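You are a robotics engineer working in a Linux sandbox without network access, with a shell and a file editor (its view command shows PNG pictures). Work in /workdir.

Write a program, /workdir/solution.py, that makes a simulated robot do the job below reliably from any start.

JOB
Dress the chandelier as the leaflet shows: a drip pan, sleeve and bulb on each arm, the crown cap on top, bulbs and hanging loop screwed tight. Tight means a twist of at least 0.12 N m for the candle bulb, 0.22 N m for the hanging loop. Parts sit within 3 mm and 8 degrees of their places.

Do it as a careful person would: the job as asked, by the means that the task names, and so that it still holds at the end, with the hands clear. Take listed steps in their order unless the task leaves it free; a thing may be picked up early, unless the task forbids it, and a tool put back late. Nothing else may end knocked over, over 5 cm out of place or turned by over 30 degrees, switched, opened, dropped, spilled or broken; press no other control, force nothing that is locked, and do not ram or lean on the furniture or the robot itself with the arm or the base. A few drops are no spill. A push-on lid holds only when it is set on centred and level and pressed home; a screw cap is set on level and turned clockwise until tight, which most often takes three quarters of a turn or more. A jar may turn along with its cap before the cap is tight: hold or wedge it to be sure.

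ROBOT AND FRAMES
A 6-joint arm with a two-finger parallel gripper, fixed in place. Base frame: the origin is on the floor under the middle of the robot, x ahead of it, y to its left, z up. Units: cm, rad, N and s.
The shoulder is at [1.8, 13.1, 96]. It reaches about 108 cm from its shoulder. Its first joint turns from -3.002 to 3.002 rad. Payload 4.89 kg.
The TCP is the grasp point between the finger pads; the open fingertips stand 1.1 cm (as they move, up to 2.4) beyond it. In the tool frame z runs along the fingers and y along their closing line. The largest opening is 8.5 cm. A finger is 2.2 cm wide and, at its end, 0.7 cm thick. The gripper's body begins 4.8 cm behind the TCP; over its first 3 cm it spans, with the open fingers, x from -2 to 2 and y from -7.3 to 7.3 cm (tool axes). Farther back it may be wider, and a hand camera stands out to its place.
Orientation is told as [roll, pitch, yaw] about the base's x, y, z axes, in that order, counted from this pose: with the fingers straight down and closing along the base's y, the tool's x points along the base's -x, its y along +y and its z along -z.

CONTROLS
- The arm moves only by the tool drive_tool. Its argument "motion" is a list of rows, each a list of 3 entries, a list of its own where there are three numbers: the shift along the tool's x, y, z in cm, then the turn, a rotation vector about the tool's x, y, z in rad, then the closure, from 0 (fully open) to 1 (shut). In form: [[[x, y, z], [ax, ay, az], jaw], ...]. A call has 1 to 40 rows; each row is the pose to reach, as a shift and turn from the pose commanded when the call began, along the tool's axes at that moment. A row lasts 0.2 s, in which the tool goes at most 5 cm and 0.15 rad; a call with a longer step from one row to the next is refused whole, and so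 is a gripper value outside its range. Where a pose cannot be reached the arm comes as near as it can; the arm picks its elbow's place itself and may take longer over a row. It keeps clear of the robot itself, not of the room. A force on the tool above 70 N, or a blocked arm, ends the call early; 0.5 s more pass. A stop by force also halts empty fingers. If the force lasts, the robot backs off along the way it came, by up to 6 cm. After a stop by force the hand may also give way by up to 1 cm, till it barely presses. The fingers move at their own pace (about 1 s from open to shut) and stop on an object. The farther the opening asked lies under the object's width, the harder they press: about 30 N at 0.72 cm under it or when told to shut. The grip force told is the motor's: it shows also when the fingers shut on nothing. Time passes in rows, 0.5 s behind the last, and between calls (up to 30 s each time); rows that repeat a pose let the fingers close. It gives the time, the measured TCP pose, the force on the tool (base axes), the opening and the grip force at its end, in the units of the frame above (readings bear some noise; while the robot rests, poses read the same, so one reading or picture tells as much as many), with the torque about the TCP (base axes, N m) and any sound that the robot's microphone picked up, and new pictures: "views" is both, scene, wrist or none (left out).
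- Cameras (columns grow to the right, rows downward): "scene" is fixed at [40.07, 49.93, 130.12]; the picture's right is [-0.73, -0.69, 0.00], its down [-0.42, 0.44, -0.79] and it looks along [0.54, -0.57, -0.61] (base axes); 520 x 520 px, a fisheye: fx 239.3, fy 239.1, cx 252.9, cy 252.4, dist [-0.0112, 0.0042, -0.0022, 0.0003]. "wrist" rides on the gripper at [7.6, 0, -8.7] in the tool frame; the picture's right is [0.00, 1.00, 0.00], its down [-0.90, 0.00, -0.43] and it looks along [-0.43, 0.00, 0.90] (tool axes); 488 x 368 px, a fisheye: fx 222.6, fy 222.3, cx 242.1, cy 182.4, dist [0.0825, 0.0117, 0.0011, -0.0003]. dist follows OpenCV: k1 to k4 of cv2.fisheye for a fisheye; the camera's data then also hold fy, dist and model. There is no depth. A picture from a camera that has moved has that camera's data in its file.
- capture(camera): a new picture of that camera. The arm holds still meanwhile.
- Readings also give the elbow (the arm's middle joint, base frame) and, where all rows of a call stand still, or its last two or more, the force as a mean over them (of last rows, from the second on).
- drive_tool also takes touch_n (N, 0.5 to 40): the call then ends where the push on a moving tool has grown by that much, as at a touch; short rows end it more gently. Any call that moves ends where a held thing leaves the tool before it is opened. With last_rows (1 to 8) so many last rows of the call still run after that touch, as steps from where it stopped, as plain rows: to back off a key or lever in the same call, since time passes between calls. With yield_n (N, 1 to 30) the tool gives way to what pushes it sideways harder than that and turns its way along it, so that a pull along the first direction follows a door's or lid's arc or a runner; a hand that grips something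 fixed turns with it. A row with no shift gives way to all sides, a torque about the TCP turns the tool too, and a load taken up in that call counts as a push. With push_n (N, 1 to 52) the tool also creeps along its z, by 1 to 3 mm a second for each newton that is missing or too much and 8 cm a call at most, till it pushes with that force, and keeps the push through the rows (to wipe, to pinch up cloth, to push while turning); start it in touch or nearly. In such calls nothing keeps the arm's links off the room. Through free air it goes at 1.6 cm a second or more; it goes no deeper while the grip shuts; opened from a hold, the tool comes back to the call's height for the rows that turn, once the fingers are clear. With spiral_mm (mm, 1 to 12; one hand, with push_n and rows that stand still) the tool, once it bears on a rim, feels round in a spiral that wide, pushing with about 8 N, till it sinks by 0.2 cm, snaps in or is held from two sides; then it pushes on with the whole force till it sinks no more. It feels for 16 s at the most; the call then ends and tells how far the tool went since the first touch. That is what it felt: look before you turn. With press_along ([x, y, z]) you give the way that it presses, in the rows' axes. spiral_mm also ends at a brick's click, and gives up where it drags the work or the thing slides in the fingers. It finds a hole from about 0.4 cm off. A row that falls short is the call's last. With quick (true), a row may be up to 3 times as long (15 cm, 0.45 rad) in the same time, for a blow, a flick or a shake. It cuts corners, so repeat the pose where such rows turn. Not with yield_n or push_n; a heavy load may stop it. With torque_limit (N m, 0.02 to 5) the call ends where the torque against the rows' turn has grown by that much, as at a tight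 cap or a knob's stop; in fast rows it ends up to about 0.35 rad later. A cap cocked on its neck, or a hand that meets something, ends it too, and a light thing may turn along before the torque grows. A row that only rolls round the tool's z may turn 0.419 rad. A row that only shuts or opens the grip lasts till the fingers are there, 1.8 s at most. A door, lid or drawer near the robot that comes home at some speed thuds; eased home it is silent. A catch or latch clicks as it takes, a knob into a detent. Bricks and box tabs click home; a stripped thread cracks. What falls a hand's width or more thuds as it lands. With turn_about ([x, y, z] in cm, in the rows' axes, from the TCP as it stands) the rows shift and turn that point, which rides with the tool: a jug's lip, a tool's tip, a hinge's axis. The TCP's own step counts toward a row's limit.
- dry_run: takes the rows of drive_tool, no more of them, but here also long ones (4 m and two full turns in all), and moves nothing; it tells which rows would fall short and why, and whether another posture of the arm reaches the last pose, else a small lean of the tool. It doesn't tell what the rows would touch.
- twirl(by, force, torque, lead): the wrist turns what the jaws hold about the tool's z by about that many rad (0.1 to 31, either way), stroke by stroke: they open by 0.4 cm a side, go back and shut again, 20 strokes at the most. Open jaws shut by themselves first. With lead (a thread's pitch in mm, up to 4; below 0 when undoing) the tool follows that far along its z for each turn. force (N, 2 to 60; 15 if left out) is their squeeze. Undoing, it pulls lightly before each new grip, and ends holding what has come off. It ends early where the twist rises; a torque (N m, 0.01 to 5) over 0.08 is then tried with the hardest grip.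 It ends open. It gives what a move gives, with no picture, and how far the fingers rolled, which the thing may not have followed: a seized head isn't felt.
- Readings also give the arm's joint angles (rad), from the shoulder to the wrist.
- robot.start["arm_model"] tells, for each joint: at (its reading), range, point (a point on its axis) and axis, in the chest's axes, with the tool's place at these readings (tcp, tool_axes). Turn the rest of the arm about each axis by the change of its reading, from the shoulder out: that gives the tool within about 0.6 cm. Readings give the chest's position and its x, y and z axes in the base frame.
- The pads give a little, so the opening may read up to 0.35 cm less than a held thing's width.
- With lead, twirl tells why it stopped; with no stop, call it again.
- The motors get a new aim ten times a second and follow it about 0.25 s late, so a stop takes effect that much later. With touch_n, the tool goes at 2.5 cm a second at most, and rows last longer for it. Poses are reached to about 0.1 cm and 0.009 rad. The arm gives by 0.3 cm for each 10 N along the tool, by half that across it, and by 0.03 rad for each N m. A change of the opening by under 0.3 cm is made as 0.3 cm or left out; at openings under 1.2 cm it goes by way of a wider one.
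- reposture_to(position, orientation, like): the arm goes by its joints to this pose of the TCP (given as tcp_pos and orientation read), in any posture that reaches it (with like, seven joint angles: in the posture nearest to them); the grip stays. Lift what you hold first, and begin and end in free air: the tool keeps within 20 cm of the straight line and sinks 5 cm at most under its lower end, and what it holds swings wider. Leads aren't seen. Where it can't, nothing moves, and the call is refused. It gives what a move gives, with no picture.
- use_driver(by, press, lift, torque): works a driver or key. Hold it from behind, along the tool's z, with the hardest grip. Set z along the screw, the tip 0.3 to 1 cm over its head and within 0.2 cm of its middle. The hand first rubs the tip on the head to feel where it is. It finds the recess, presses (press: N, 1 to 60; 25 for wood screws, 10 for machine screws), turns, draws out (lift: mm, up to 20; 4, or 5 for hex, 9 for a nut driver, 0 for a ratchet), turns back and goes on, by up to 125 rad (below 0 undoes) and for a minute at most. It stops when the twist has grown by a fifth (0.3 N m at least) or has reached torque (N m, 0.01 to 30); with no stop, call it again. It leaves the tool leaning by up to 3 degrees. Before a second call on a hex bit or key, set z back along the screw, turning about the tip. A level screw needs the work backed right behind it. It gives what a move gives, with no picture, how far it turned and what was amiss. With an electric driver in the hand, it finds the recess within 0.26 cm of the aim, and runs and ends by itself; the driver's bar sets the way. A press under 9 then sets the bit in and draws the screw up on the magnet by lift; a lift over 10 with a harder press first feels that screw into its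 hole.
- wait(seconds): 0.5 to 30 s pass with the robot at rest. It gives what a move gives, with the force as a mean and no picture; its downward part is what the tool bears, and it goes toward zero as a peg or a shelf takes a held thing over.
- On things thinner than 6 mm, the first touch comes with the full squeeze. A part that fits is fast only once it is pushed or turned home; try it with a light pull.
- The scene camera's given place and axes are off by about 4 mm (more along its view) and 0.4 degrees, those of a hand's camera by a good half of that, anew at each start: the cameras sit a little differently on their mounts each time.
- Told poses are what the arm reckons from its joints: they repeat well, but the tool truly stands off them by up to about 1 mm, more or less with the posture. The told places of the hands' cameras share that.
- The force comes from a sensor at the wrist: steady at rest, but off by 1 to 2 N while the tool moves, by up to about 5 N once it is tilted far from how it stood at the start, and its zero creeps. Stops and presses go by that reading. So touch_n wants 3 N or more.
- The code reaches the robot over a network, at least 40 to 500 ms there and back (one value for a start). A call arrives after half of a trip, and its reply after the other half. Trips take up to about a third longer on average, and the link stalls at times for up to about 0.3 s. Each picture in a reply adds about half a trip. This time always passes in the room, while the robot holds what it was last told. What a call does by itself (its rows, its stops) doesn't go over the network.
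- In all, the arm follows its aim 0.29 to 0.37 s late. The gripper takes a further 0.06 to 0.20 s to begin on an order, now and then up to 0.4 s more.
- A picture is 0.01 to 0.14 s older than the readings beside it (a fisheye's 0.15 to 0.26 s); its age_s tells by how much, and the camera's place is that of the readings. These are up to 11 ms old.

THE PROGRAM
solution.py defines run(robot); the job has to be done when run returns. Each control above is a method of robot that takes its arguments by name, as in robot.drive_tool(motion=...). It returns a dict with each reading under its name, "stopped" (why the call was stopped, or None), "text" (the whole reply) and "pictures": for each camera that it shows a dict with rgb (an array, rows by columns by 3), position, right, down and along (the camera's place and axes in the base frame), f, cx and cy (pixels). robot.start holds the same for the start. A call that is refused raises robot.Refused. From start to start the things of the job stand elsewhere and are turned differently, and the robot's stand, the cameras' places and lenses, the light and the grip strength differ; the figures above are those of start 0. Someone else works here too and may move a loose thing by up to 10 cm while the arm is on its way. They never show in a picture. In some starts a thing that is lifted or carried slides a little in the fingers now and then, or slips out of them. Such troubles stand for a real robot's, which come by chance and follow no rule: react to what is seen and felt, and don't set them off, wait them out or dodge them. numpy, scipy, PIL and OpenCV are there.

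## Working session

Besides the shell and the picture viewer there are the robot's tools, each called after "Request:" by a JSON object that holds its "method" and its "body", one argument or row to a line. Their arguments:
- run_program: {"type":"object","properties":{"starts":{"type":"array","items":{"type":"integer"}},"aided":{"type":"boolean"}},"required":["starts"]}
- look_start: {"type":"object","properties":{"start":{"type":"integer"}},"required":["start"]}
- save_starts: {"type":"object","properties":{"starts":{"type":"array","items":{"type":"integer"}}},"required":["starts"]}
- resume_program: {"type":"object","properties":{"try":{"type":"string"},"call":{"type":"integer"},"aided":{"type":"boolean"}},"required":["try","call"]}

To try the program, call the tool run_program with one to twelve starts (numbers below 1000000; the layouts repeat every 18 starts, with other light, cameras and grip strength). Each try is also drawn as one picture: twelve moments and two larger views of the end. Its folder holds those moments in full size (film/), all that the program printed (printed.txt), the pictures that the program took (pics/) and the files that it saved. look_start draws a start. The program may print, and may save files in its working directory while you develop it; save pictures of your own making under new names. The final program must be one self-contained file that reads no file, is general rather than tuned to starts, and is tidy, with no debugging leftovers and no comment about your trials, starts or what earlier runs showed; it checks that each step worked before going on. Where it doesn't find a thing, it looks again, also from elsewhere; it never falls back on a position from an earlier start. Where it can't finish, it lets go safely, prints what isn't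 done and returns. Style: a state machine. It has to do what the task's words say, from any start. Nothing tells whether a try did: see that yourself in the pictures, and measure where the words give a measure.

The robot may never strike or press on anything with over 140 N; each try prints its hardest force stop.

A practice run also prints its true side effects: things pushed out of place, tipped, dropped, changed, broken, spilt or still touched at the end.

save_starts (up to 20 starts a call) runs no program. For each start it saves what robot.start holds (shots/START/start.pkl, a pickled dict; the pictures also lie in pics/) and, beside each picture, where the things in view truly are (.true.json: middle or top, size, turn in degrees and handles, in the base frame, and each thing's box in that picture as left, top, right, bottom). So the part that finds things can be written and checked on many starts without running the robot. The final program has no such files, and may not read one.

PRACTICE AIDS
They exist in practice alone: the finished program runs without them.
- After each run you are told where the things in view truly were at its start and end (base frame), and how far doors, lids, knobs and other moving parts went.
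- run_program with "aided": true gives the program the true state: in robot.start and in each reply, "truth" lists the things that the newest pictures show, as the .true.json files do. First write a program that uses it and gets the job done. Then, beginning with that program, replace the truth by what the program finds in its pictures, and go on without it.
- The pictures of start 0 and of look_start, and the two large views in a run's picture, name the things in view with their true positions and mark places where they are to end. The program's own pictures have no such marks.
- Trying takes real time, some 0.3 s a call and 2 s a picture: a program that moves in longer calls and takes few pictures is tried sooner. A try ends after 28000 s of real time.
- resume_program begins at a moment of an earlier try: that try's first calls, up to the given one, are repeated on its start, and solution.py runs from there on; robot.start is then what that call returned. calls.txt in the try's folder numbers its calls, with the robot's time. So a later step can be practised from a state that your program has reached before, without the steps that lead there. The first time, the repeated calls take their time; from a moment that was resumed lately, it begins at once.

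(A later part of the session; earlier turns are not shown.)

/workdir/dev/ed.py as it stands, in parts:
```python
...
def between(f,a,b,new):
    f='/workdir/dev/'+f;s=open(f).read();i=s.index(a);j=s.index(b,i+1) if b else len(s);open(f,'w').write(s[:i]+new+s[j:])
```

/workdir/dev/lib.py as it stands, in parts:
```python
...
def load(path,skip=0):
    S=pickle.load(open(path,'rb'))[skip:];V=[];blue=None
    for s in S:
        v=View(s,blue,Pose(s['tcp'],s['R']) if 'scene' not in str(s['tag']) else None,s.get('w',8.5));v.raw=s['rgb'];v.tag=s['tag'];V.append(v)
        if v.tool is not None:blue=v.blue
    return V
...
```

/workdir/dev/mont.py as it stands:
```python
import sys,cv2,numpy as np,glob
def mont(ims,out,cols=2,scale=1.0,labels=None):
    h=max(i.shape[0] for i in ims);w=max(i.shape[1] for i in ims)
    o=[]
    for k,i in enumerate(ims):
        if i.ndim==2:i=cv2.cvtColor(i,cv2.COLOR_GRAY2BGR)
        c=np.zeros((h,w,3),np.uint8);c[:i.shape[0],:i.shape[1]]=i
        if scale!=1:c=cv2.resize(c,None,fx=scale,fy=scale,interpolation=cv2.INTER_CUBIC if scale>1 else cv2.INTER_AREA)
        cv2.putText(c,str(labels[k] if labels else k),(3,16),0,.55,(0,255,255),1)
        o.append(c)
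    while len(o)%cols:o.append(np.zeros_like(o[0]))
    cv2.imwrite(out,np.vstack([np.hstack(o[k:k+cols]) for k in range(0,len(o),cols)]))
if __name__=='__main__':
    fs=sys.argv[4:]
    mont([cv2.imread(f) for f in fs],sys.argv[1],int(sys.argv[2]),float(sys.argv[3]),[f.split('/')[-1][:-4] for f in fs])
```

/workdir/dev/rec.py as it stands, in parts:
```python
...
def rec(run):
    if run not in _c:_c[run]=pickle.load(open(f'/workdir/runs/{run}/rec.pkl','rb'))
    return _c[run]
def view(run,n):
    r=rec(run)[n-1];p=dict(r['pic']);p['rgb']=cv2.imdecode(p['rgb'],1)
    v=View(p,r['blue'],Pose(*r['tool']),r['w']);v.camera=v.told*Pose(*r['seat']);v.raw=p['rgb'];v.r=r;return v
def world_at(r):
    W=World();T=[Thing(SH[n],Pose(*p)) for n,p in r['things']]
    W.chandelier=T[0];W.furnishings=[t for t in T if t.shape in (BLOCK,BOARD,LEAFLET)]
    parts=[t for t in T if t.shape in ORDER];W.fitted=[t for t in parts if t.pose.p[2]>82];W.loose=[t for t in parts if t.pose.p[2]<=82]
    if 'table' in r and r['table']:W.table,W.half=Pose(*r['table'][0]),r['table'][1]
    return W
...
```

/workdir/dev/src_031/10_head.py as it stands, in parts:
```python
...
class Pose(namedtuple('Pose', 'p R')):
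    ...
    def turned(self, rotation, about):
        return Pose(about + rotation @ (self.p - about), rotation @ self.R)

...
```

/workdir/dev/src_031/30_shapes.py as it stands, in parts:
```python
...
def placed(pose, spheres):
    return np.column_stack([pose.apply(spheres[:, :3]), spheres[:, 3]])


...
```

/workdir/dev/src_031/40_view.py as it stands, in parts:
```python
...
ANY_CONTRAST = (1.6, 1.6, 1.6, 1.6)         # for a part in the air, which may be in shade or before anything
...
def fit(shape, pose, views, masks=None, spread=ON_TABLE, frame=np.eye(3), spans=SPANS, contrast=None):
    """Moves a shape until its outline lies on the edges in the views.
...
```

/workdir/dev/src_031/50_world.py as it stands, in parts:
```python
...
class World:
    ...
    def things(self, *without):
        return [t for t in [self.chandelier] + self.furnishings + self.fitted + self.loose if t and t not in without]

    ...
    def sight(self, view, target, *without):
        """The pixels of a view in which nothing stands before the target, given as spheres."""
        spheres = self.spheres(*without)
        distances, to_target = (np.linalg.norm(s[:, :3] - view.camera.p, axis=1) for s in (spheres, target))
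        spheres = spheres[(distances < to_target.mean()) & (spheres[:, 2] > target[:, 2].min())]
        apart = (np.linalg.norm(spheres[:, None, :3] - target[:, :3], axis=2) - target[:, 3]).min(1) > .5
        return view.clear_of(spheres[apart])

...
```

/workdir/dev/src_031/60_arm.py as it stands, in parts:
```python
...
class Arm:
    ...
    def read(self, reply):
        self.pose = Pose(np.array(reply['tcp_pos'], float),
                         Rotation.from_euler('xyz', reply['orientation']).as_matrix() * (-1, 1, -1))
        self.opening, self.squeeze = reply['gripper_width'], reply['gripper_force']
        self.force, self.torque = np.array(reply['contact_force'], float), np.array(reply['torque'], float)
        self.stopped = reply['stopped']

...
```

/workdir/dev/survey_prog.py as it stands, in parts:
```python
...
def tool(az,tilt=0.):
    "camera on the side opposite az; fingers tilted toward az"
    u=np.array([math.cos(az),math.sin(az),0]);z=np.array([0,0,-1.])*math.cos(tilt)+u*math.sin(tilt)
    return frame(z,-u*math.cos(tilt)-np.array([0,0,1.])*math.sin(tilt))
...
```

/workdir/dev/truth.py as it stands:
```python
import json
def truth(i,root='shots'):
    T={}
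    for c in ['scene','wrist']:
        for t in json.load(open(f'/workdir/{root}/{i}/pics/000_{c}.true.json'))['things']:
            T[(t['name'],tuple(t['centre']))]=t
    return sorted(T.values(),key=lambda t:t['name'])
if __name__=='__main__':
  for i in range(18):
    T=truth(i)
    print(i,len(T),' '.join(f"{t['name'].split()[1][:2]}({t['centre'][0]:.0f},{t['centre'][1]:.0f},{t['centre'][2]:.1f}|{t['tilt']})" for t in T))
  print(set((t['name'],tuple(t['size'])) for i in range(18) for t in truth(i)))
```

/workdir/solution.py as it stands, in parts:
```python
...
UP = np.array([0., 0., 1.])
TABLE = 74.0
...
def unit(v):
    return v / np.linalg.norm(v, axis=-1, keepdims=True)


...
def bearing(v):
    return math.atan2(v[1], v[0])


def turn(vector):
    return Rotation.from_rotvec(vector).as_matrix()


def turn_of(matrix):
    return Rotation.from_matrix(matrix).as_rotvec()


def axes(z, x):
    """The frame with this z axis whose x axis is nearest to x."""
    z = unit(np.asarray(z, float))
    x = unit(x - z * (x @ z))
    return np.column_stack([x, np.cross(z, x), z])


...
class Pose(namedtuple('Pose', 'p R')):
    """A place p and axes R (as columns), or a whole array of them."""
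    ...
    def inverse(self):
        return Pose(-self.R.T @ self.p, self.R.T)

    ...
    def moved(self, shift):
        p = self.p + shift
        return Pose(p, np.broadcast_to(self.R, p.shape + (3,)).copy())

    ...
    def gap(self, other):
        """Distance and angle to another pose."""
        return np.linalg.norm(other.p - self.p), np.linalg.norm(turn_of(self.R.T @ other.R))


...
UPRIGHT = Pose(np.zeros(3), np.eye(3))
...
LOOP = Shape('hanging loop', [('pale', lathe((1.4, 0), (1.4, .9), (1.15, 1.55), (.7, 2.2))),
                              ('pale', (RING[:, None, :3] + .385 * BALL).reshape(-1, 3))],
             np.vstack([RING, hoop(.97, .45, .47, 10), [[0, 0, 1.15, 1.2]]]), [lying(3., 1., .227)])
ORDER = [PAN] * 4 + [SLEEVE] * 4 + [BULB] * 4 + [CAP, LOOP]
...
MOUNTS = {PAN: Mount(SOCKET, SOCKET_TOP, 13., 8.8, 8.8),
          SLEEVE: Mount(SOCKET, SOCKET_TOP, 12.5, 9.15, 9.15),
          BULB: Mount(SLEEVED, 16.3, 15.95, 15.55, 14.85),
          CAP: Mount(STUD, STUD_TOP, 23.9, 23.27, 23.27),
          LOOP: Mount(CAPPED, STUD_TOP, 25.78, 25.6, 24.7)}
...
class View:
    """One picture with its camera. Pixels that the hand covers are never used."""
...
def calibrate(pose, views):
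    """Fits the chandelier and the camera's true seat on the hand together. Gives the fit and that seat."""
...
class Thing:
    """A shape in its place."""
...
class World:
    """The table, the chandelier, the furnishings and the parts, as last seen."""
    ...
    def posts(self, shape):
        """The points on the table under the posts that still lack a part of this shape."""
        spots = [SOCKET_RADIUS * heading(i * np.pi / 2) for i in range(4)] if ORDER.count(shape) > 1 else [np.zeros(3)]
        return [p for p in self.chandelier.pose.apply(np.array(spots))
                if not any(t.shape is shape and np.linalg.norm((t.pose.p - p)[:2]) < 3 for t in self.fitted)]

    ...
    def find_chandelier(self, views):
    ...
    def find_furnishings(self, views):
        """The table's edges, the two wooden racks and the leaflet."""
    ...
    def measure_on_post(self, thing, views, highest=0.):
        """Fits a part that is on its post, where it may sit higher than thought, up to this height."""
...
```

```bash
cd /workdir/dev && cp -r src src_033 && cp ../solution.py solution_033.py && cat > pics.py <<'E'
from lib import *
import json,os
from PIL import Image
CAM=Pose(np.array([7.6,0,-8.7]),axes(unit(np.array([-.43,0,.9])),np.array([0,1.,0])))
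def numbers(run):return sorted(int(os.path.basename(f).split('_')[0]) for f in glob.glob(f'/workdir/runs/{run}/pics/*_wrist.png'))
def pic(run,n,blue=None,seat=UPRIGHT,w=8.5):
    f=f'/workdir/runs/{run}/pics/{n:03d}_wrist';p=json.load(open(f+'.json'));p['rgb']=np.array(Image.open(f+'.png').convert('RGB'))
    told=Pose(np.array(p['position'],float),axes(p['along'],np.array(p['right'],float)))
    v=View(p,blue,told*CAM.inverse(),w);v.camera=v.told*seat;v.raw=p['rgb'];v.n=n;return v
def setup(run):
    N=numbers(run)[1:];V=[];blue=None
    for n in N:
        v=pic(run,n,blue)
        if v.tool.p[2]<103:break
        V.append(v);blue=v.blue
    W=World();assert W.find_chandelier(V)
    f,seat=calibrate(W.chandelier.pose,V);W.chandelier.pose=f.pose;W.find_furnishings(V)
    for shape in ORDER[:-1]:W.fitted.append(Thing(shape,UPRIGHT.moved(W.posts(shape)[0]+UP*MOUNTS[shape].home)))
    return W,seat,blue
E
cat > q1.py <<'E'
from pics import *
run='033_start103';W,seat,blue=setup(run);print(W.chandelier.pose.p,seat.p)
spot=W.posts(LOOP)[0]
V=[pic(run,n,blue,seat,4.2) for n in (687,691,693,695,698,701)]
print('tool',V[0].tool.p,V[0].tool.R)
y=V[0].tool.R[:,1];yaw0=bearing(y)
for d in range(-40,41,10):
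    t=Thing(LOOP,Pose(spot+UP*MOUNTS[LOOP].rest,turn(UP*(yaw0+math.radians(d)))));W.fitted.append(t)
    out=[]
    for k in (1,4,6):
        f=W.measure_on_post(t,V[:k],TABLE+MOUNTS[LOOP].entry+.3)
        out.append(f'm{f.match:.2f} s{f.seen:.2f} dp{f.pose.p-t.pose.p} r{np.degrees(turn_of(f.pose.R@t.pose.R.T)).round()} g{np.dot(f.pose.gap(t.pose),(1,.5)):.2f}')
    print(d,*out,sep=' | ');W.fitted.pop()
E
python3 q1.py
```

```text
[76.384  0.021 73.996] [ 0.086  0.112 -0.085]
tool [ 69.827   0.204 100.772] [[-0.17   0.08   0.982]
 [ 0.019  0.997 -0.078]
 [-0.985  0.005 -0.171]]
-40 | m0.60 s1.00 dp[-0.003  0.054 -0.222] r[ 0.  0. 15.] g0.36 | m0.74 s4.00 dp[ 0.054  0.026 -0.03 ] r[-0. -0. 19.] g0.24 | m0.71 s6.00 dp[ 0.041  0.022 -0.017] r[-0. -0. 20.] g0.22
-30 | m0.60 s1.00 dp[-0.005  0.065 -0.217] r[0. 1. 6.] g0.28 | m0.74 s4.00 dp[ 0.055  0.026 -0.031] r[-0. -0.  9.] g0.15 | m0.72 s6.00 dp[ 0.04   0.022 -0.018] r[-0. -0. 10.] g0.14
-20 | m0.60 s1.00 dp[-0.004  0.075 -0.211] r[ 1.  1. -4.] g0.26 | m0.74 s4.00 dp[ 0.054  0.025 -0.03 ] r[-0. -0. -1.] g0.07 | m0.71 s6.00 dp[ 0.041  0.021 -0.018] r[-0. -0. -0.] g0.05
-10 | m0.57 s1.00 dp[ 0.015  0.087 -0.174] r[  1.   0. -12.] g0.30 | m0.74 s4.00 dp[ 0.053  0.025 -0.03 ] r[ -0.  -0. -10.] g0.16 | m0.71 s6.00 dp[ 0.04   0.021 -0.018] r[ -0.  -0. -10.] g0.13
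0 | m0.48 s1.00 dp[ 0.032  0.085 -0.015] r[ 0. -0. -8.] g0.16 | m0.74 s4.00 dp[ 0.053  0.024 -0.03 ] r[ -0.  -0. -20.] g0.24 | m0.71 s6.00 dp[ 0.039  0.021 -0.017] r[ -0.  -0. -19.] g0.22
10 | m0.45 s1.00 dp[ 0.022  0.087 -0.01 ] r[ 0. -0. -9.] g0.17 | m0.47 s4.00 dp[0.039 0.024 0.006] r[-0. -0. -1.] g0.05 | m0.47 s6.00 dp[0.023 0.018 0.046] r[-0. -1. -0.] g0.06
20 | m0.43 s1.00 dp[ 0.025  0.085 -0.013] r[ 0. -0.  5.] g0.13 | m0.44 s4.00 dp[0.038 0.026 0.006] r[-0. -0. -3.] g0.07 | m0.45 s6.00 dp[0.021 0.017 0.028] r[-0.  1. -2.] g0.06
30 | m0.47 s1.00 dp[ 0.03   0.086 -0.016] r[ 0. -0.  4.] g0.13 | m0.45 s4.00 dp[0.034 0.025 0.005] r[ 0.  0. -1.] g0.06 | m0.44 s6.00 dp[0.024 0.019 0.021] r[ 0. -0. -2.] g0.06
40 | m0.47 s1.00 dp[ 0.031  0.088 -0.017] r[ 0. -0. -6.] g0.15 | m0.45 s4.00 dp[0.045 0.028 0.001] r[ 1. -1.  1.] g0.07 | m0.43 s6.00 dp[0.028 0.019 0.026] r[ 0. -1.  1.] g0.05
```

```bash
cd /workdir && python3 - <<'E'
import cv2, numpy as np
def sheet(names,out,cols=4):
    ims=[]
    for n in names:
        im=cv2.imread(f'/workdir/runs/033_start103/pics/{n}_wrist.png')
        cv2.putText(im,str(n),(200,360),0,0.8,(0,255,255),2)
        ims.append(im)
    while len(ims)%cols: ims.append(np.zeros_like(ims[0]))
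    o=np.vstack([np.hstack(ims[i:i+cols]) for i in range(0,len(ims),cols)])
    cv2.imwrite(out,o)
sheet([1111,1113,1152,1167,1169,1177,1179,1229,1254,1256,1260,1267],'/tmp/a.png')
E
```

```text
(no output)
```

View /tmp/a.png

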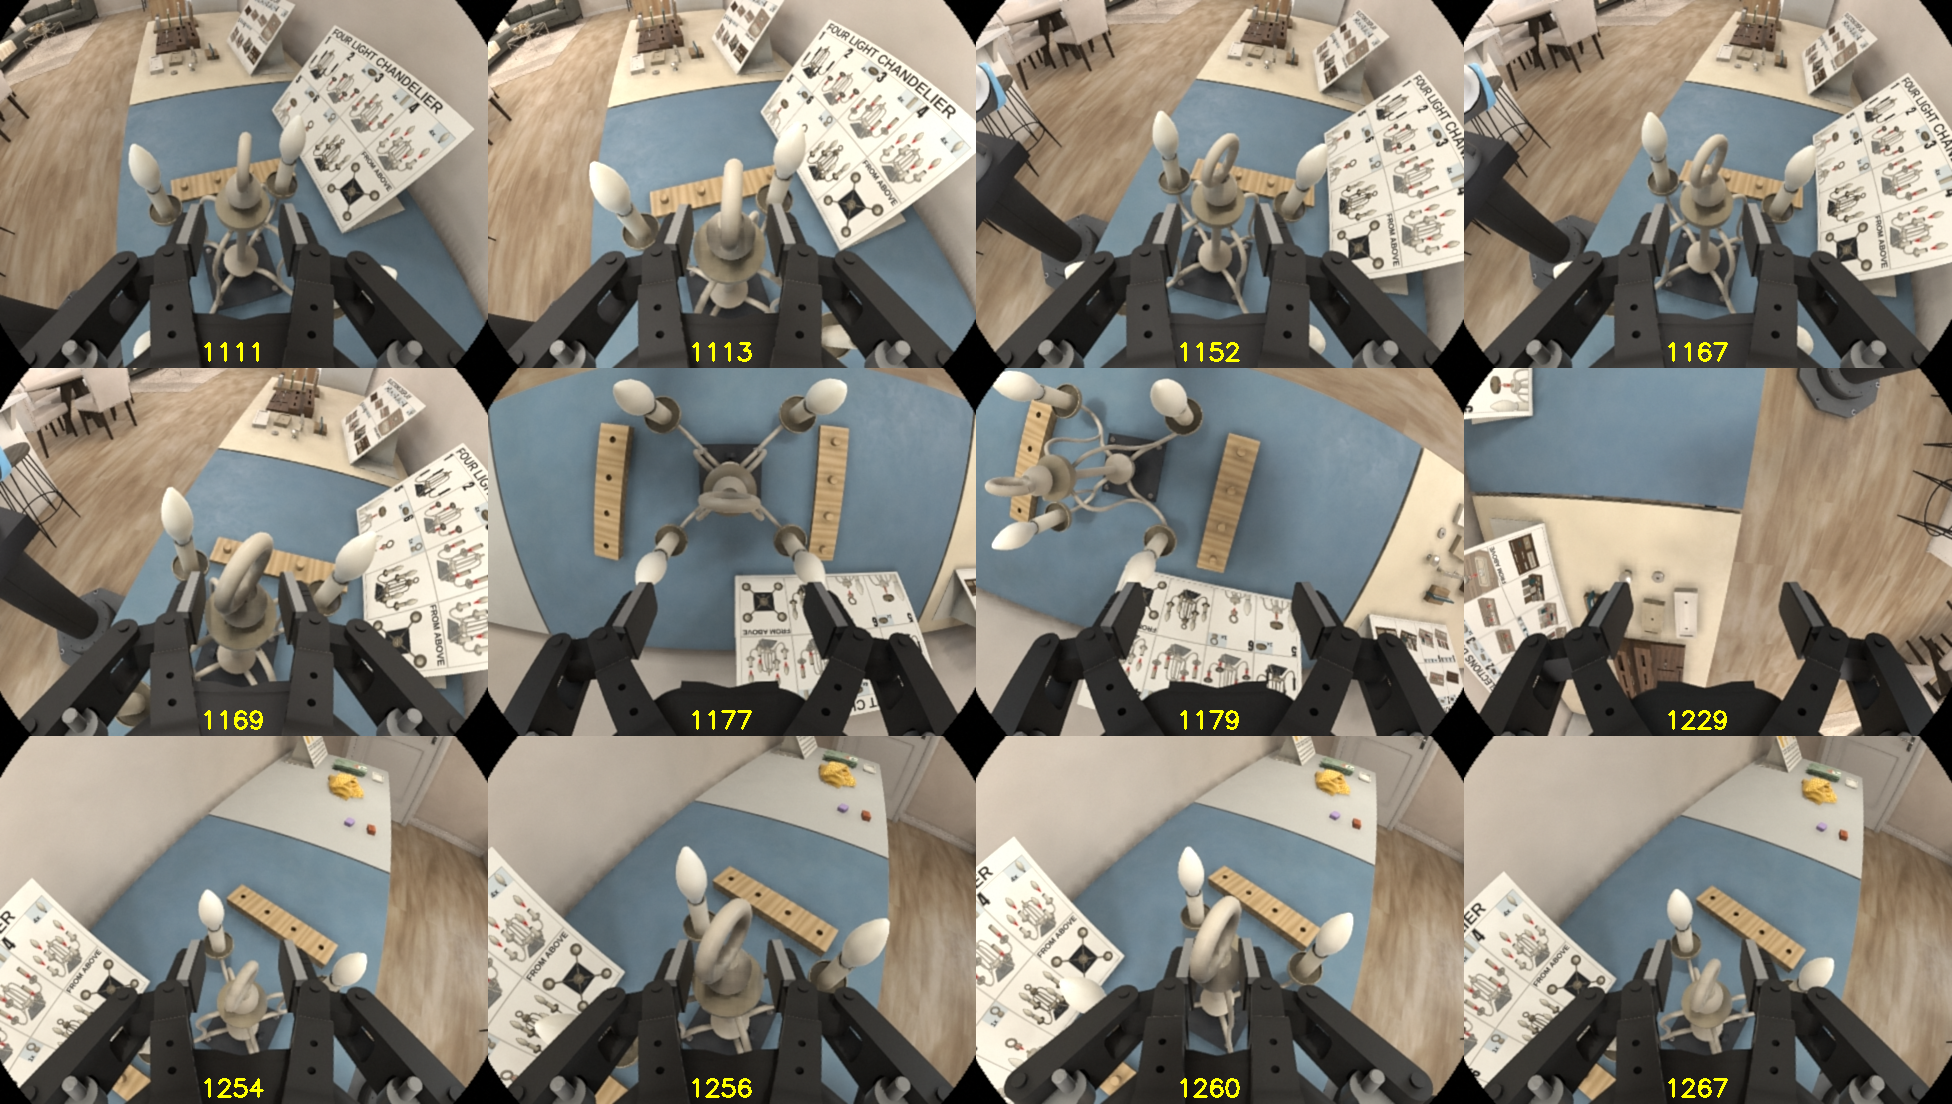

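```bash
cd /workdir/dev && cat > e1.py <<'E'
from ed import *
between('src/50_world.py','    def measure_on_post','    def find_parts','''    def measure_on_post(self, thing, views, highest=0.):
        """Fits a part that is on its post, where it may have turned, or sit higher than thought, up to this height."""
        shape, fits = thing.shape, []
        spread = (.08, .08, .2, .02, .02, .2 if shape is LOOP else 1e-4)
        yaws = np.arange(8 if shape is LOOP else 1) * np.pi / 8
        for rise, yaw in itertools.product(np.arange(0, max(highest - thing.pose.p[2], .1), .5), yaws):
            pose = thing.pose.turned(turn(UP * yaw), thing.pose.p).moved(UP * rise)
            masks = [self.sight(view, placed(pose, shape.spheres), thing) for view in views]
            found = [fit(shape, pose, views, masks, spread, contrast=contrast) for contrast in (None, ANY_CONTRAST)]
            fits += [(f.match - .08 * (rise > 0) - .08 * (yaw > 0) - (f.seen < .3), f) for f in found]
        return max(fits, key=lambda f: f[0])[1]

''')
E
python3 e1.py && ls -d ../runs/03[01]_*/ | wc -l && ls ../runs/031_start76 && cat > q2.py <<'E'
from rec import *
import importlib,re
src=open('/workdir/dev/src_033/50_world.py').read()
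ns=dict(globals());exec(src,ns);OLD=ns['World'].measure_on_post
def ang(f,t):return (math.degrees(bearing(f.R[:,0])-bearing(t.R[:,0]))+90)%180-90
for run in sys.argv[1:]:
    R=rec(run)
    groups=[]
    for i,r in enumerate(R):
        for s,a,b in r['fits']:
            if s=='hanging loop' and r['state'] in('check','embrace'):groups.append((i+1,r['state'],Pose(*a),Pose(*b)))
    for n,state,a,b in groups:
        k=n
        while R[k-2]['state']==state and not (state=='embrace' and n-k>=1) and not (state=='check' and R[k-2]['call']<R[k-1]['call']-12):k-=1
        V=[view(run,j) for j in range(k,n+1)];W=world_at(R[n-1]);t=[x for x in W.things() if x.shape is LOOP][0]
        hi=TABLE+MOUNTS[LOOP].entry+.3 if state=='check' else 0
        out=[]
        for d in (0,30,-45,80):
            t.pose=a.turned(turn(UP*math.radians(d)),a.p)
            t0=time.time();f=W.measure_on_post(t,V,hi);dt=time.time()-t0;o=OLD(W,t,V,hi)
            out.append(f'[{d}] old {o.match:.2f} y{ang(o.pose,a):4.0f} new {f.match:.2f} y{ang(f.pose,a):4.0f} g{np.linalg.norm(f.pose.p-a.p):.2f}')
        print(run[4:],n,state,len(V),f'{dt:.1f}s',*out,flush=True)
E
ls ../runs | grep '^03[01]_' | xargs -P 6 -n 3 python3 q2.py 2>&1 | sort | cut -c1-230
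```

```text
18
calls.txt
film
film.png
log.txt
pics
printed.txt
rec.pkl
solution.py
start72 95 check 1 0.6s [0] old 0.70 y  -2 new 0.70 y  -2 g0.16 [30] old 0.50 y  14 new 0.66 y  -8 g0.16 [-45] old 0.49 y -52 new 0.70 y  -2 g0.16 [80] old 0.44 y  68 new 0.66 y  -7 g0.15
start72 97 embrace 2 0.7s [0] old 0.83 y   0 new 0.83 y   0 g0.14 [30] old 0.49 y  34 new 0.82 y   0 g0.14 [-45] old 0.45 y -43 new 0.83 y   0 g0.14 [80] old 0.43 y  86 new 0.82 y   0 g0.14
start72 98 check 1 1.3s [0] old 0.84 y   2 new 0.84 y   2 g0.07 [30] old 0.52 y  26 new 0.87 y   2 g0.09 [-45] old 0.53 y -47 new 0.84 y   2 g0.07 [80] old 0.44 y  79 new 0.87 y   3 g0.09
start73 94 check 1 0.2s [0] old 0.57 y  -2 new 0.57 y  -2 g0.06 [30] old 0.45 y  21 new 0.61 y -21 g0.15 [-45] old 0.42 y -37 new 0.62 y -20 g0.16 [80] old 0.45 y  68 new 0.61 y -21 g0.15
start73 96 embrace 2 0.2s [0] old 0.80 y -12 new 0.80 y -12 g0.14 [30] old 0.44 y  29 new 0.79 y -12 g0.15 [-45] old 0.45 y -49 new 0.80 y -12 g0.14 [80] old 0.39 y  82 new 0.79 y -12 g0.15
start73 97 check 1 0.4s [0] old 0.89 y   1 new 0.89 y   1 g0.08 [30] old 0.49 y  29 new 0.88 y   2 g0.10 [-45] old 0.48 y -44 new 0.89 y   1 g0.08 [80] old 0.51 y  82 new 0.88 y   1 g0.08
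start74 94 check 1 0.7s [0] old 0.68 y  -5 new 0.68 y  -5 g0.14 [30] old 0.61 y   3 new 0.61 y   3 g0.06 [-45] old 0.52 y -54 new 0.68 y  -5 g0.14 [80] old 0.39 y  73 new 0.66 y  -7 g0.16
start74 96 embrace 2 0.7s [0] old 0.83 y  -0 new 0.83 y  -0 g0.11 [30] old 0.45 y  25 new 0.84 y  -1 g0.10 [-45] old 0.47 y -41 new 0.83 y  -0 g0.11 [80] old 0.40 y  76 new 0.83 y  -1 g0.11
start74 97 check 1 1.3s [0] old 0.89 y   3 new 0.89 y   3 g0.14 [30] old 0.52 y  23 new 0.90 y   3 g0.14 [-45] old 0.45 y -41 new 0.89 y   3 g0.14 [80] old 0.51 y  81 new 0.90 y   3 g0.14
start75 87 check 1 0.6s [0] old 0.73 y -12 new 0.73 y -12 g0.16 [30] old 0.52 y  28 new 0.73 y -13 g0.17 [-45] old 0.56 y -54 new 0.73 y -12 g0.16 [80] old 0.46 y  69 new 0.73 y -12 g0.17
start75 89 embrace 2 0.6s [0] old 0.82 y  -7 new 0.82 y  -7 g0.16 [30] old 0.42 y  32 new 0.83 y  -7 g0.16 [-45] old 0.42 y -42 new 0.82 y  -7 g0.16 [80] old 0.37 y  82 new 0.83 y  -7 g0.16
start75 90 check 1 1.5s [0] old 0.90 y   1 new 0.90 y   1 g0.07 [30] old 0.49 y  27 new 0.88 y   2 g0.05 [-45] old 0.49 y -41 new 0.90 y   1 g0.07 [80] old 0.50 y  84 new 0.89 y   2 g0.08
start76 109 check 1 0.7s [0] old 0.69 y  -0 new 0.69 y  -0 g0.07 [30] old 0.66 y   7 new 0.66 y   7 g0.05 [-45] old 0.48 y -51 new 0.69 y  -0 g0.07 [80] old 0.42 y  79 new 0.69 y   5 g0.05
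start76 111 embrace 2 0.7s [0] old 0.82 y   5 new 0.82 y   5 g0.13 [30] old 0.46 y  36 new 0.81 y   5 g0.14 [-45] old 0.42 y -42 new 0.82 y   6 g0.11 [80] old 0.37 y  81 new 0.82 y   5 g0.14
start76 112 check 1 1.4s [0] old 0.87 y   1 new 0.87 y   1 g0.17 [30] old 0.51 y  26 new 0.87 y   1 g0.17 [-45] old 0.54 y -42 new 0.87 y   1 g0.17 [80] old 0.49 y  78 new 0.87 y   1 g0.17
start77 118 check 1 0.6s [0] old 0.63 y  -4 new 0.63 y  -4 g0.03 [30] old 0.57 y  32 new 0.57 y  32 g0.04 [-45] old 0.60 y -55 new 0.60 y -55 g0.02 [80] old 0.51 y  68 new 0.64 y  -7 g0.03
start77 120 embrace 2 0.6s [0] old 0.85 y  -3 new 0.85 y  -3 g0.07 [30] old 0.51 y  35 new 0.86 y  -3 g0.07 [-45] old 0.47 y -47 new 0.85 y  -3 g0.07 [80] old 0.47 y  76 new 0.86 y  -3 g0.07
start77 121 check 1 1.4s [0] old 0.76 y   2 new 0.76 y   2 g0.09 [30] old 0.43 y  30 new 0.77 y   2 g0.10 [-45] old 0.45 y -44 new 0.77 y   3 g0.09 [80] old 0.48 y  82 new 0.77 y   2 g0.10
start78 107 check 1 0.7s [0] old 0.55 y   7 new 0.55 y   7 g0.06 [30] old 0.56 y  15 new 0.56 y  15 g0.13 [-45] old 0.47 y -53 new 0.56 y  14 g0.12 [80] old 0.43 y  69 new 0.56 y  59 g0.03
start78 109 embrace 2 0.7s [0] old 0.81 y   9 new 0.81 y   9 g0.09 [30] old 0.63 y   9 new 0.81 y   9 g0.09 [-45] old 0.44 y -42 new 0.81 y   9 g0.09 [80] old 0.36 y  81 new 0.81 y   9 g0.09
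start78 110 check 1 1.6s [0] old 0.82 y   3 new 0.82 y   3 g0.16 [30] old 0.59 y  27 new 0.82 y   4 g0.16 [-45] old 0.47 y -50 new 0.82 y   3 g0.16 [80] old 0.55 y  78 new 0.81 y   4 g0.16
start79 88 check 1 0.7s [0] old 0.78 y   5 new 0.78 y   5 g0.16 [30] old 0.70 y  14 new 0.80 y   3 g0.18 [-45] old 0.52 y -47 new 0.78 y   5 g0.16 [80] old 0.50 y  73 new 0.80 y   4 g0.18
start79 90 embrace 2 0.7s [0] old 0.76 y   5 new 0.76 y   5 g0.13 [30] old 0.44 y  27 new 0.75 y   5 g0.13 [-45] old 0.40 y -45 new 0.76 y   5 g0.13 [80] old 0.41 y  76 new 0.76 y   5 g0.13
start79 91 check 1 1.3s [0] old 0.75 y   1 new 0.75 y   1 g0.07 [30] old 0.41 y  32 new 0.75 y   1 g0.07 [-45] old 0.48 y -44 new 0.75 y   1 g0.07 [80] old 0.44 y  82 new 0.75 y   1 g0.07
start80 106 check 1 0.7s [0] old 0.54 y  -1 new 0.54 y  -1 g0.04 [30] old 0.46 y  32 new 0.46 y  32 g0.03 [-45] old 0.46 y -55 new 0.56 y  16 g0.22 [80] old 0.37 y  76 new 0.53 y  55 g0.03
start80 108 embrace 2 0.7s [0] old 0.90 y   9 new 0.90 y   9 g0.09 [30] old 0.79 y   9 new 0.90 y   9 g0.08 [-45] old 0.44 y -43 new 0.90 y   9 g0.09 [80] old 0.42 y  76 new 0.90 y   9 g0.07
start80 109 check 1 1.3s [0] old 0.91 y   3 new 0.91 y   3 g0.04 [30] old 0.59 y  28 new 0.90 y   3 g0.06 [-45] old 0.59 y -38 new 0.91 y   3 g0.04 [80] old 0.57 y  78 new 0.90 y   3 g0.06
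start81 92 check 1 0.7s [0] old 0.57 y  12 new 0.57 y  12 g0.08 [30] old 0.57 y  14 new 0.57 y  14 g0.10 [-45] old 0.51 y -34 new 0.51 y -34 g0.06 [80] old 0.39 y  71 new 0.56 y  13 g0.09
start81 94 embrace 2 0.6s [0] old 0.73 y  10 new 0.82 y  12 g0.11 [30] old 0.82 y  13 new 0.82 y  13 g0.13 [-45] old 0.46 y -43 new 0.82 y  12 g0.11 [80] old 0.46 y  81 new 0.82 y  12 g0.11
start81 95 check 1 1.5s [0] old 0.81 y   3 new 0.81 y   3 g0.09 [30] old 0.46 y  24 new 0.82 y   3 g0.10 [-45] old 0.54 y -44 new 0.81 y   3 g0.09 [80] old 0.44 y  77 new 0.82 y   3 g0.09
start82 102 check 1 0.7s [0] old 0.73 y  -1 new 0.73 y  -1 g0.04 [30] old 0.64 y  22 new 0.74 y  -6 g0.04 [-45] old 0.55 y -45 new 0.74 y  -8 g0.04 [80] old 0.54 y  73 new 0.74 y  -6 g0.04
start82 104 embrace 2 0.7s [0] old 0.73 y  -1 new 0.73 y  -1 g0.16 [30] old 0.39 y  28 new 0.74 y  -1 g0.16 [-45] old 0.38 y -37 new 0.73 y  -1 g0.16 [80] old 0.34 y  76 new 0.74 y  -1 g0.16
start82 105 check 1 1.6s [0] old 0.88 y   2 new 0.88 y   2 g0.07 [30] old 0.52 y  13 new 0.88 y   2 g0.07 [-45] old 0.47 y -57 new 0.88 y   2 g0.07 [80] old 0.54 y  75 new 0.69 y  12 g0.09
start83 86 check 1 0.7s [0] old 0.73 y  -0 new 0.73 y  -0 g0.13 [30] old 0.48 y  17 new 0.73 y   1 g0.13 [-45] old 0.47 y -52 new 0.73 y  -0 g0.13 [80] old 0.42 y  79 new 0.72 y   2 g0.13
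start83 88 embrace 2 0.7s [0] old 0.83 y  -0 new 0.83 y  -0 g0.08 [30] old 0.48 y  30 new 0.83 y  -0 g0.09 [-45] old 0.43 y -43 new 0.83 y  -0 g0.08 [80] old 0.41 y  78 new 0.83 y  -1 g0.09
start83 89 check 1 1.3s [0] old 0.90 y   1 new 0.90 y   1 g0.10 [30] old 0.59 y  21 new 0.89 y   1 g0.10 [-45] old 0.48 y -45 new 0.90 y   1 g0.10 [80] old 0.56 y  77 new 0.77 y  -4 g0.12
start84 117 check 1 0.6s [0] old 0.74 y -14 new 0.74 y -14 g0.15 [30] old 0.47 y  12 new 0.73 y -15 g0.16 [-45] old 0.47 y -54 new 0.74 y -14 g0.15 [80] old 0.41 y  71 new 0.73 y -15 g0.16
start84 119 embrace 2 0.7s [0] old 0.83 y -12 new 0.83 y -12 g0.15 [30] old 0.49 y  33 new 0.83 y -12 g0.15 [-45] old 0.48 y -38 new 0.83 y -12 g0.15 [80] old 0.44 y  81 new 0.83 y -12 g0.15
start84 120 check 1 1.4s [0] old 0.74 y   7 new 0.74 y   7 g0.18 [30] old 0.63 y  22 new 0.74 y   7 g0.18 [-45] old 0.53 y -47 new 0.74 y   7 g0.18 [80] old 0.42 y  81 new 0.74 y   6 g0.18
start85 93 check 1 0.6s [0] old 0.61 y   2 new 0.61 y   2 g0.13 [30] old 0.62 y  13 new 0.62 y  13 g0.25 [-45] old 0.45 y -51 new 0.64 y  12 g0.24 [80] old 0.41 y  73 new 0.60 y  -4 g0.18
start85 95 embrace 2 0.6s [0] old 0.82 y   5 new 0.82 y   5 g0.14 [30] old 0.44 y  28 new 0.81 y   5 g0.14 [-45] old 0.44 y -45 new 0.82 y   5 g0.14 [80] old 0.41 y  79 new 0.82 y   4 g0.15
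start85 96 check 1 1.5s [0] old 0.80 y   1 new 0.80 y   1 g0.05 [30] old 0.54 y  32 new 0.79 y   1 g0.05 [-45] old 0.46 y -41 new 0.80 y   1 g0.05 [80] old 0.50 y -86 new 0.79 y   1 g0.05
start86 101 check 1 0.7s [0] old 0.55 y   8 new 0.55 y   8 g0.14 [30] old 0.44 y  18 new 0.55 y   8 g0.14 [-45] old 0.43 y -49 new 0.55 y  10 g0.15 [80] old 0.42 y  69 new 0.55 y   9 g0.15
start86 103 embrace 2 0.7s [0] old 0.80 y   6 new 0.80 y   6 g0.17 [30] old 0.51 y  34 new 0.79 y   8 g0.12 [-45] old 0.52 y -43 new 0.80 y   6 g0.17 [80] old 0.41 y  78 new 0.77 y   8 g0.11
start86 104 check 1 1.4s [0] old 0.90 y   3 new 0.90 y   3 g0.17 [30] old 0.52 y  27 new 0.90 y   3 g0.17 [-45] old 0.54 y -47 new 0.90 y   3 g0.17 [80] old 0.53 y  80 new 0.90 y   3 g0.17
start87 125 check 1 0.6s [0] old 0.45 y  -2 new 0.45 y  -2 g0.04 [30] old 0.44 y  37 new 0.44 y  37 g0.05 [-45] old 0.47 y -55 new 0.47 y -55 g0.04 [80] old 0.37 y  74 new 0.46 y  -6 g0.03
start87 128 check 4 2.3s [0] old 0.66 y -10 new 0.66 y -10 g0.08 [30] old 0.42 y  25 new 0.66 y -10 g0.09 [-45] old 0.39 y -48 new 0.66 y -10 g0.08 [80] old 0.38 y  72 new 0.66 y -10 g0.09
start87 130 embrace 2 0.6s [0] old 0.71 y -10 new 0.71 y -10 g0.14 [30] old 0.40 y  31 new 0.70 y -11 g0.15 [-45] old 0.44 y -45 new 0.71 y -10 g0.14 [80] old 0.35 y  81 new 0.70 y -11 g0.15
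start87 131 check 1 1.4s [0] old 0.81 y   1 new 0.81 y   1 g0.14 [30] old 0.52 y  27 new 0.80 y   2 g0.14 [-45] old 0.40 y -43 new 0.81 y   1 g0.14 [80] old 0.47 y  76 new 0.78 y   2 g0.14
start88 103 check 1 0.6s [0] old 0.78 y  -2 new 0.78 y  -2 g0.10 [30] old 0.51 y  30 new 0.79 y  -1 g0.09 [-45] old 0.52 y -52 new 0.78 y  -0 g0.10 [80] old 0.43 y  74 new 0.79 y  -1 g0.09
start88 105 embrace 2 0.7s [0] old 0.87 y  -2 new 0.87 y  -2 g0.04 [30] old 0.49 y  31 new 0.88 y  -2 g0.04 [-45] old 0.50 y -44 new 0.87 y  -2 g0.04 [80] old 0.46 y  78 new 0.88 y  -2 g0.04
start88 106 check 1 1.4s [0] old 0.90 y   1 new 0.90 y   1 g0.08 [30] old 0.52 y  28 new 0.89 y   2 g0.07 [-45] old 0.50 y -46 new 0.90 y   1 g0.08 [80] old 0.50 y  75 new 0.90 y   1 g0.09
start89 149 check 1 0.7s [0] old 0.76 y  -8 new 0.76 y  -8 g0.14 [30] old 0.47 y  19 new 0.76 y  -8 g0.14 [-45] old 0.43 y -47 new 0.76 y  -8 g0.14 [80] old 0.42 y  76 new 0.76 y  -8 g0.14
start89 151 embrace 2 0.8s [0] old 0.78 y  -7 new 0.78 y  -7 g0.15 [30] old 0.42 y  28 new 0.78 y  -7 g0.16 [-45] old 0.42 y -44 new 0.78 y  -7 g0.15 [80] old 0.40 y  79 new 0.78 y  -7 g0.16
start89 152 check 1 1.5s [0] old 0.89 y   1 new 0.89 y   1 g0.13 [30] old 0.53 y  28 new 0.90 y   2 g0.14 [-45] old 0.47 y -46 new 0.89 y   1 g0.13 [80] old 0.42 y  79 new 0.90 y   2 g0.15
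```

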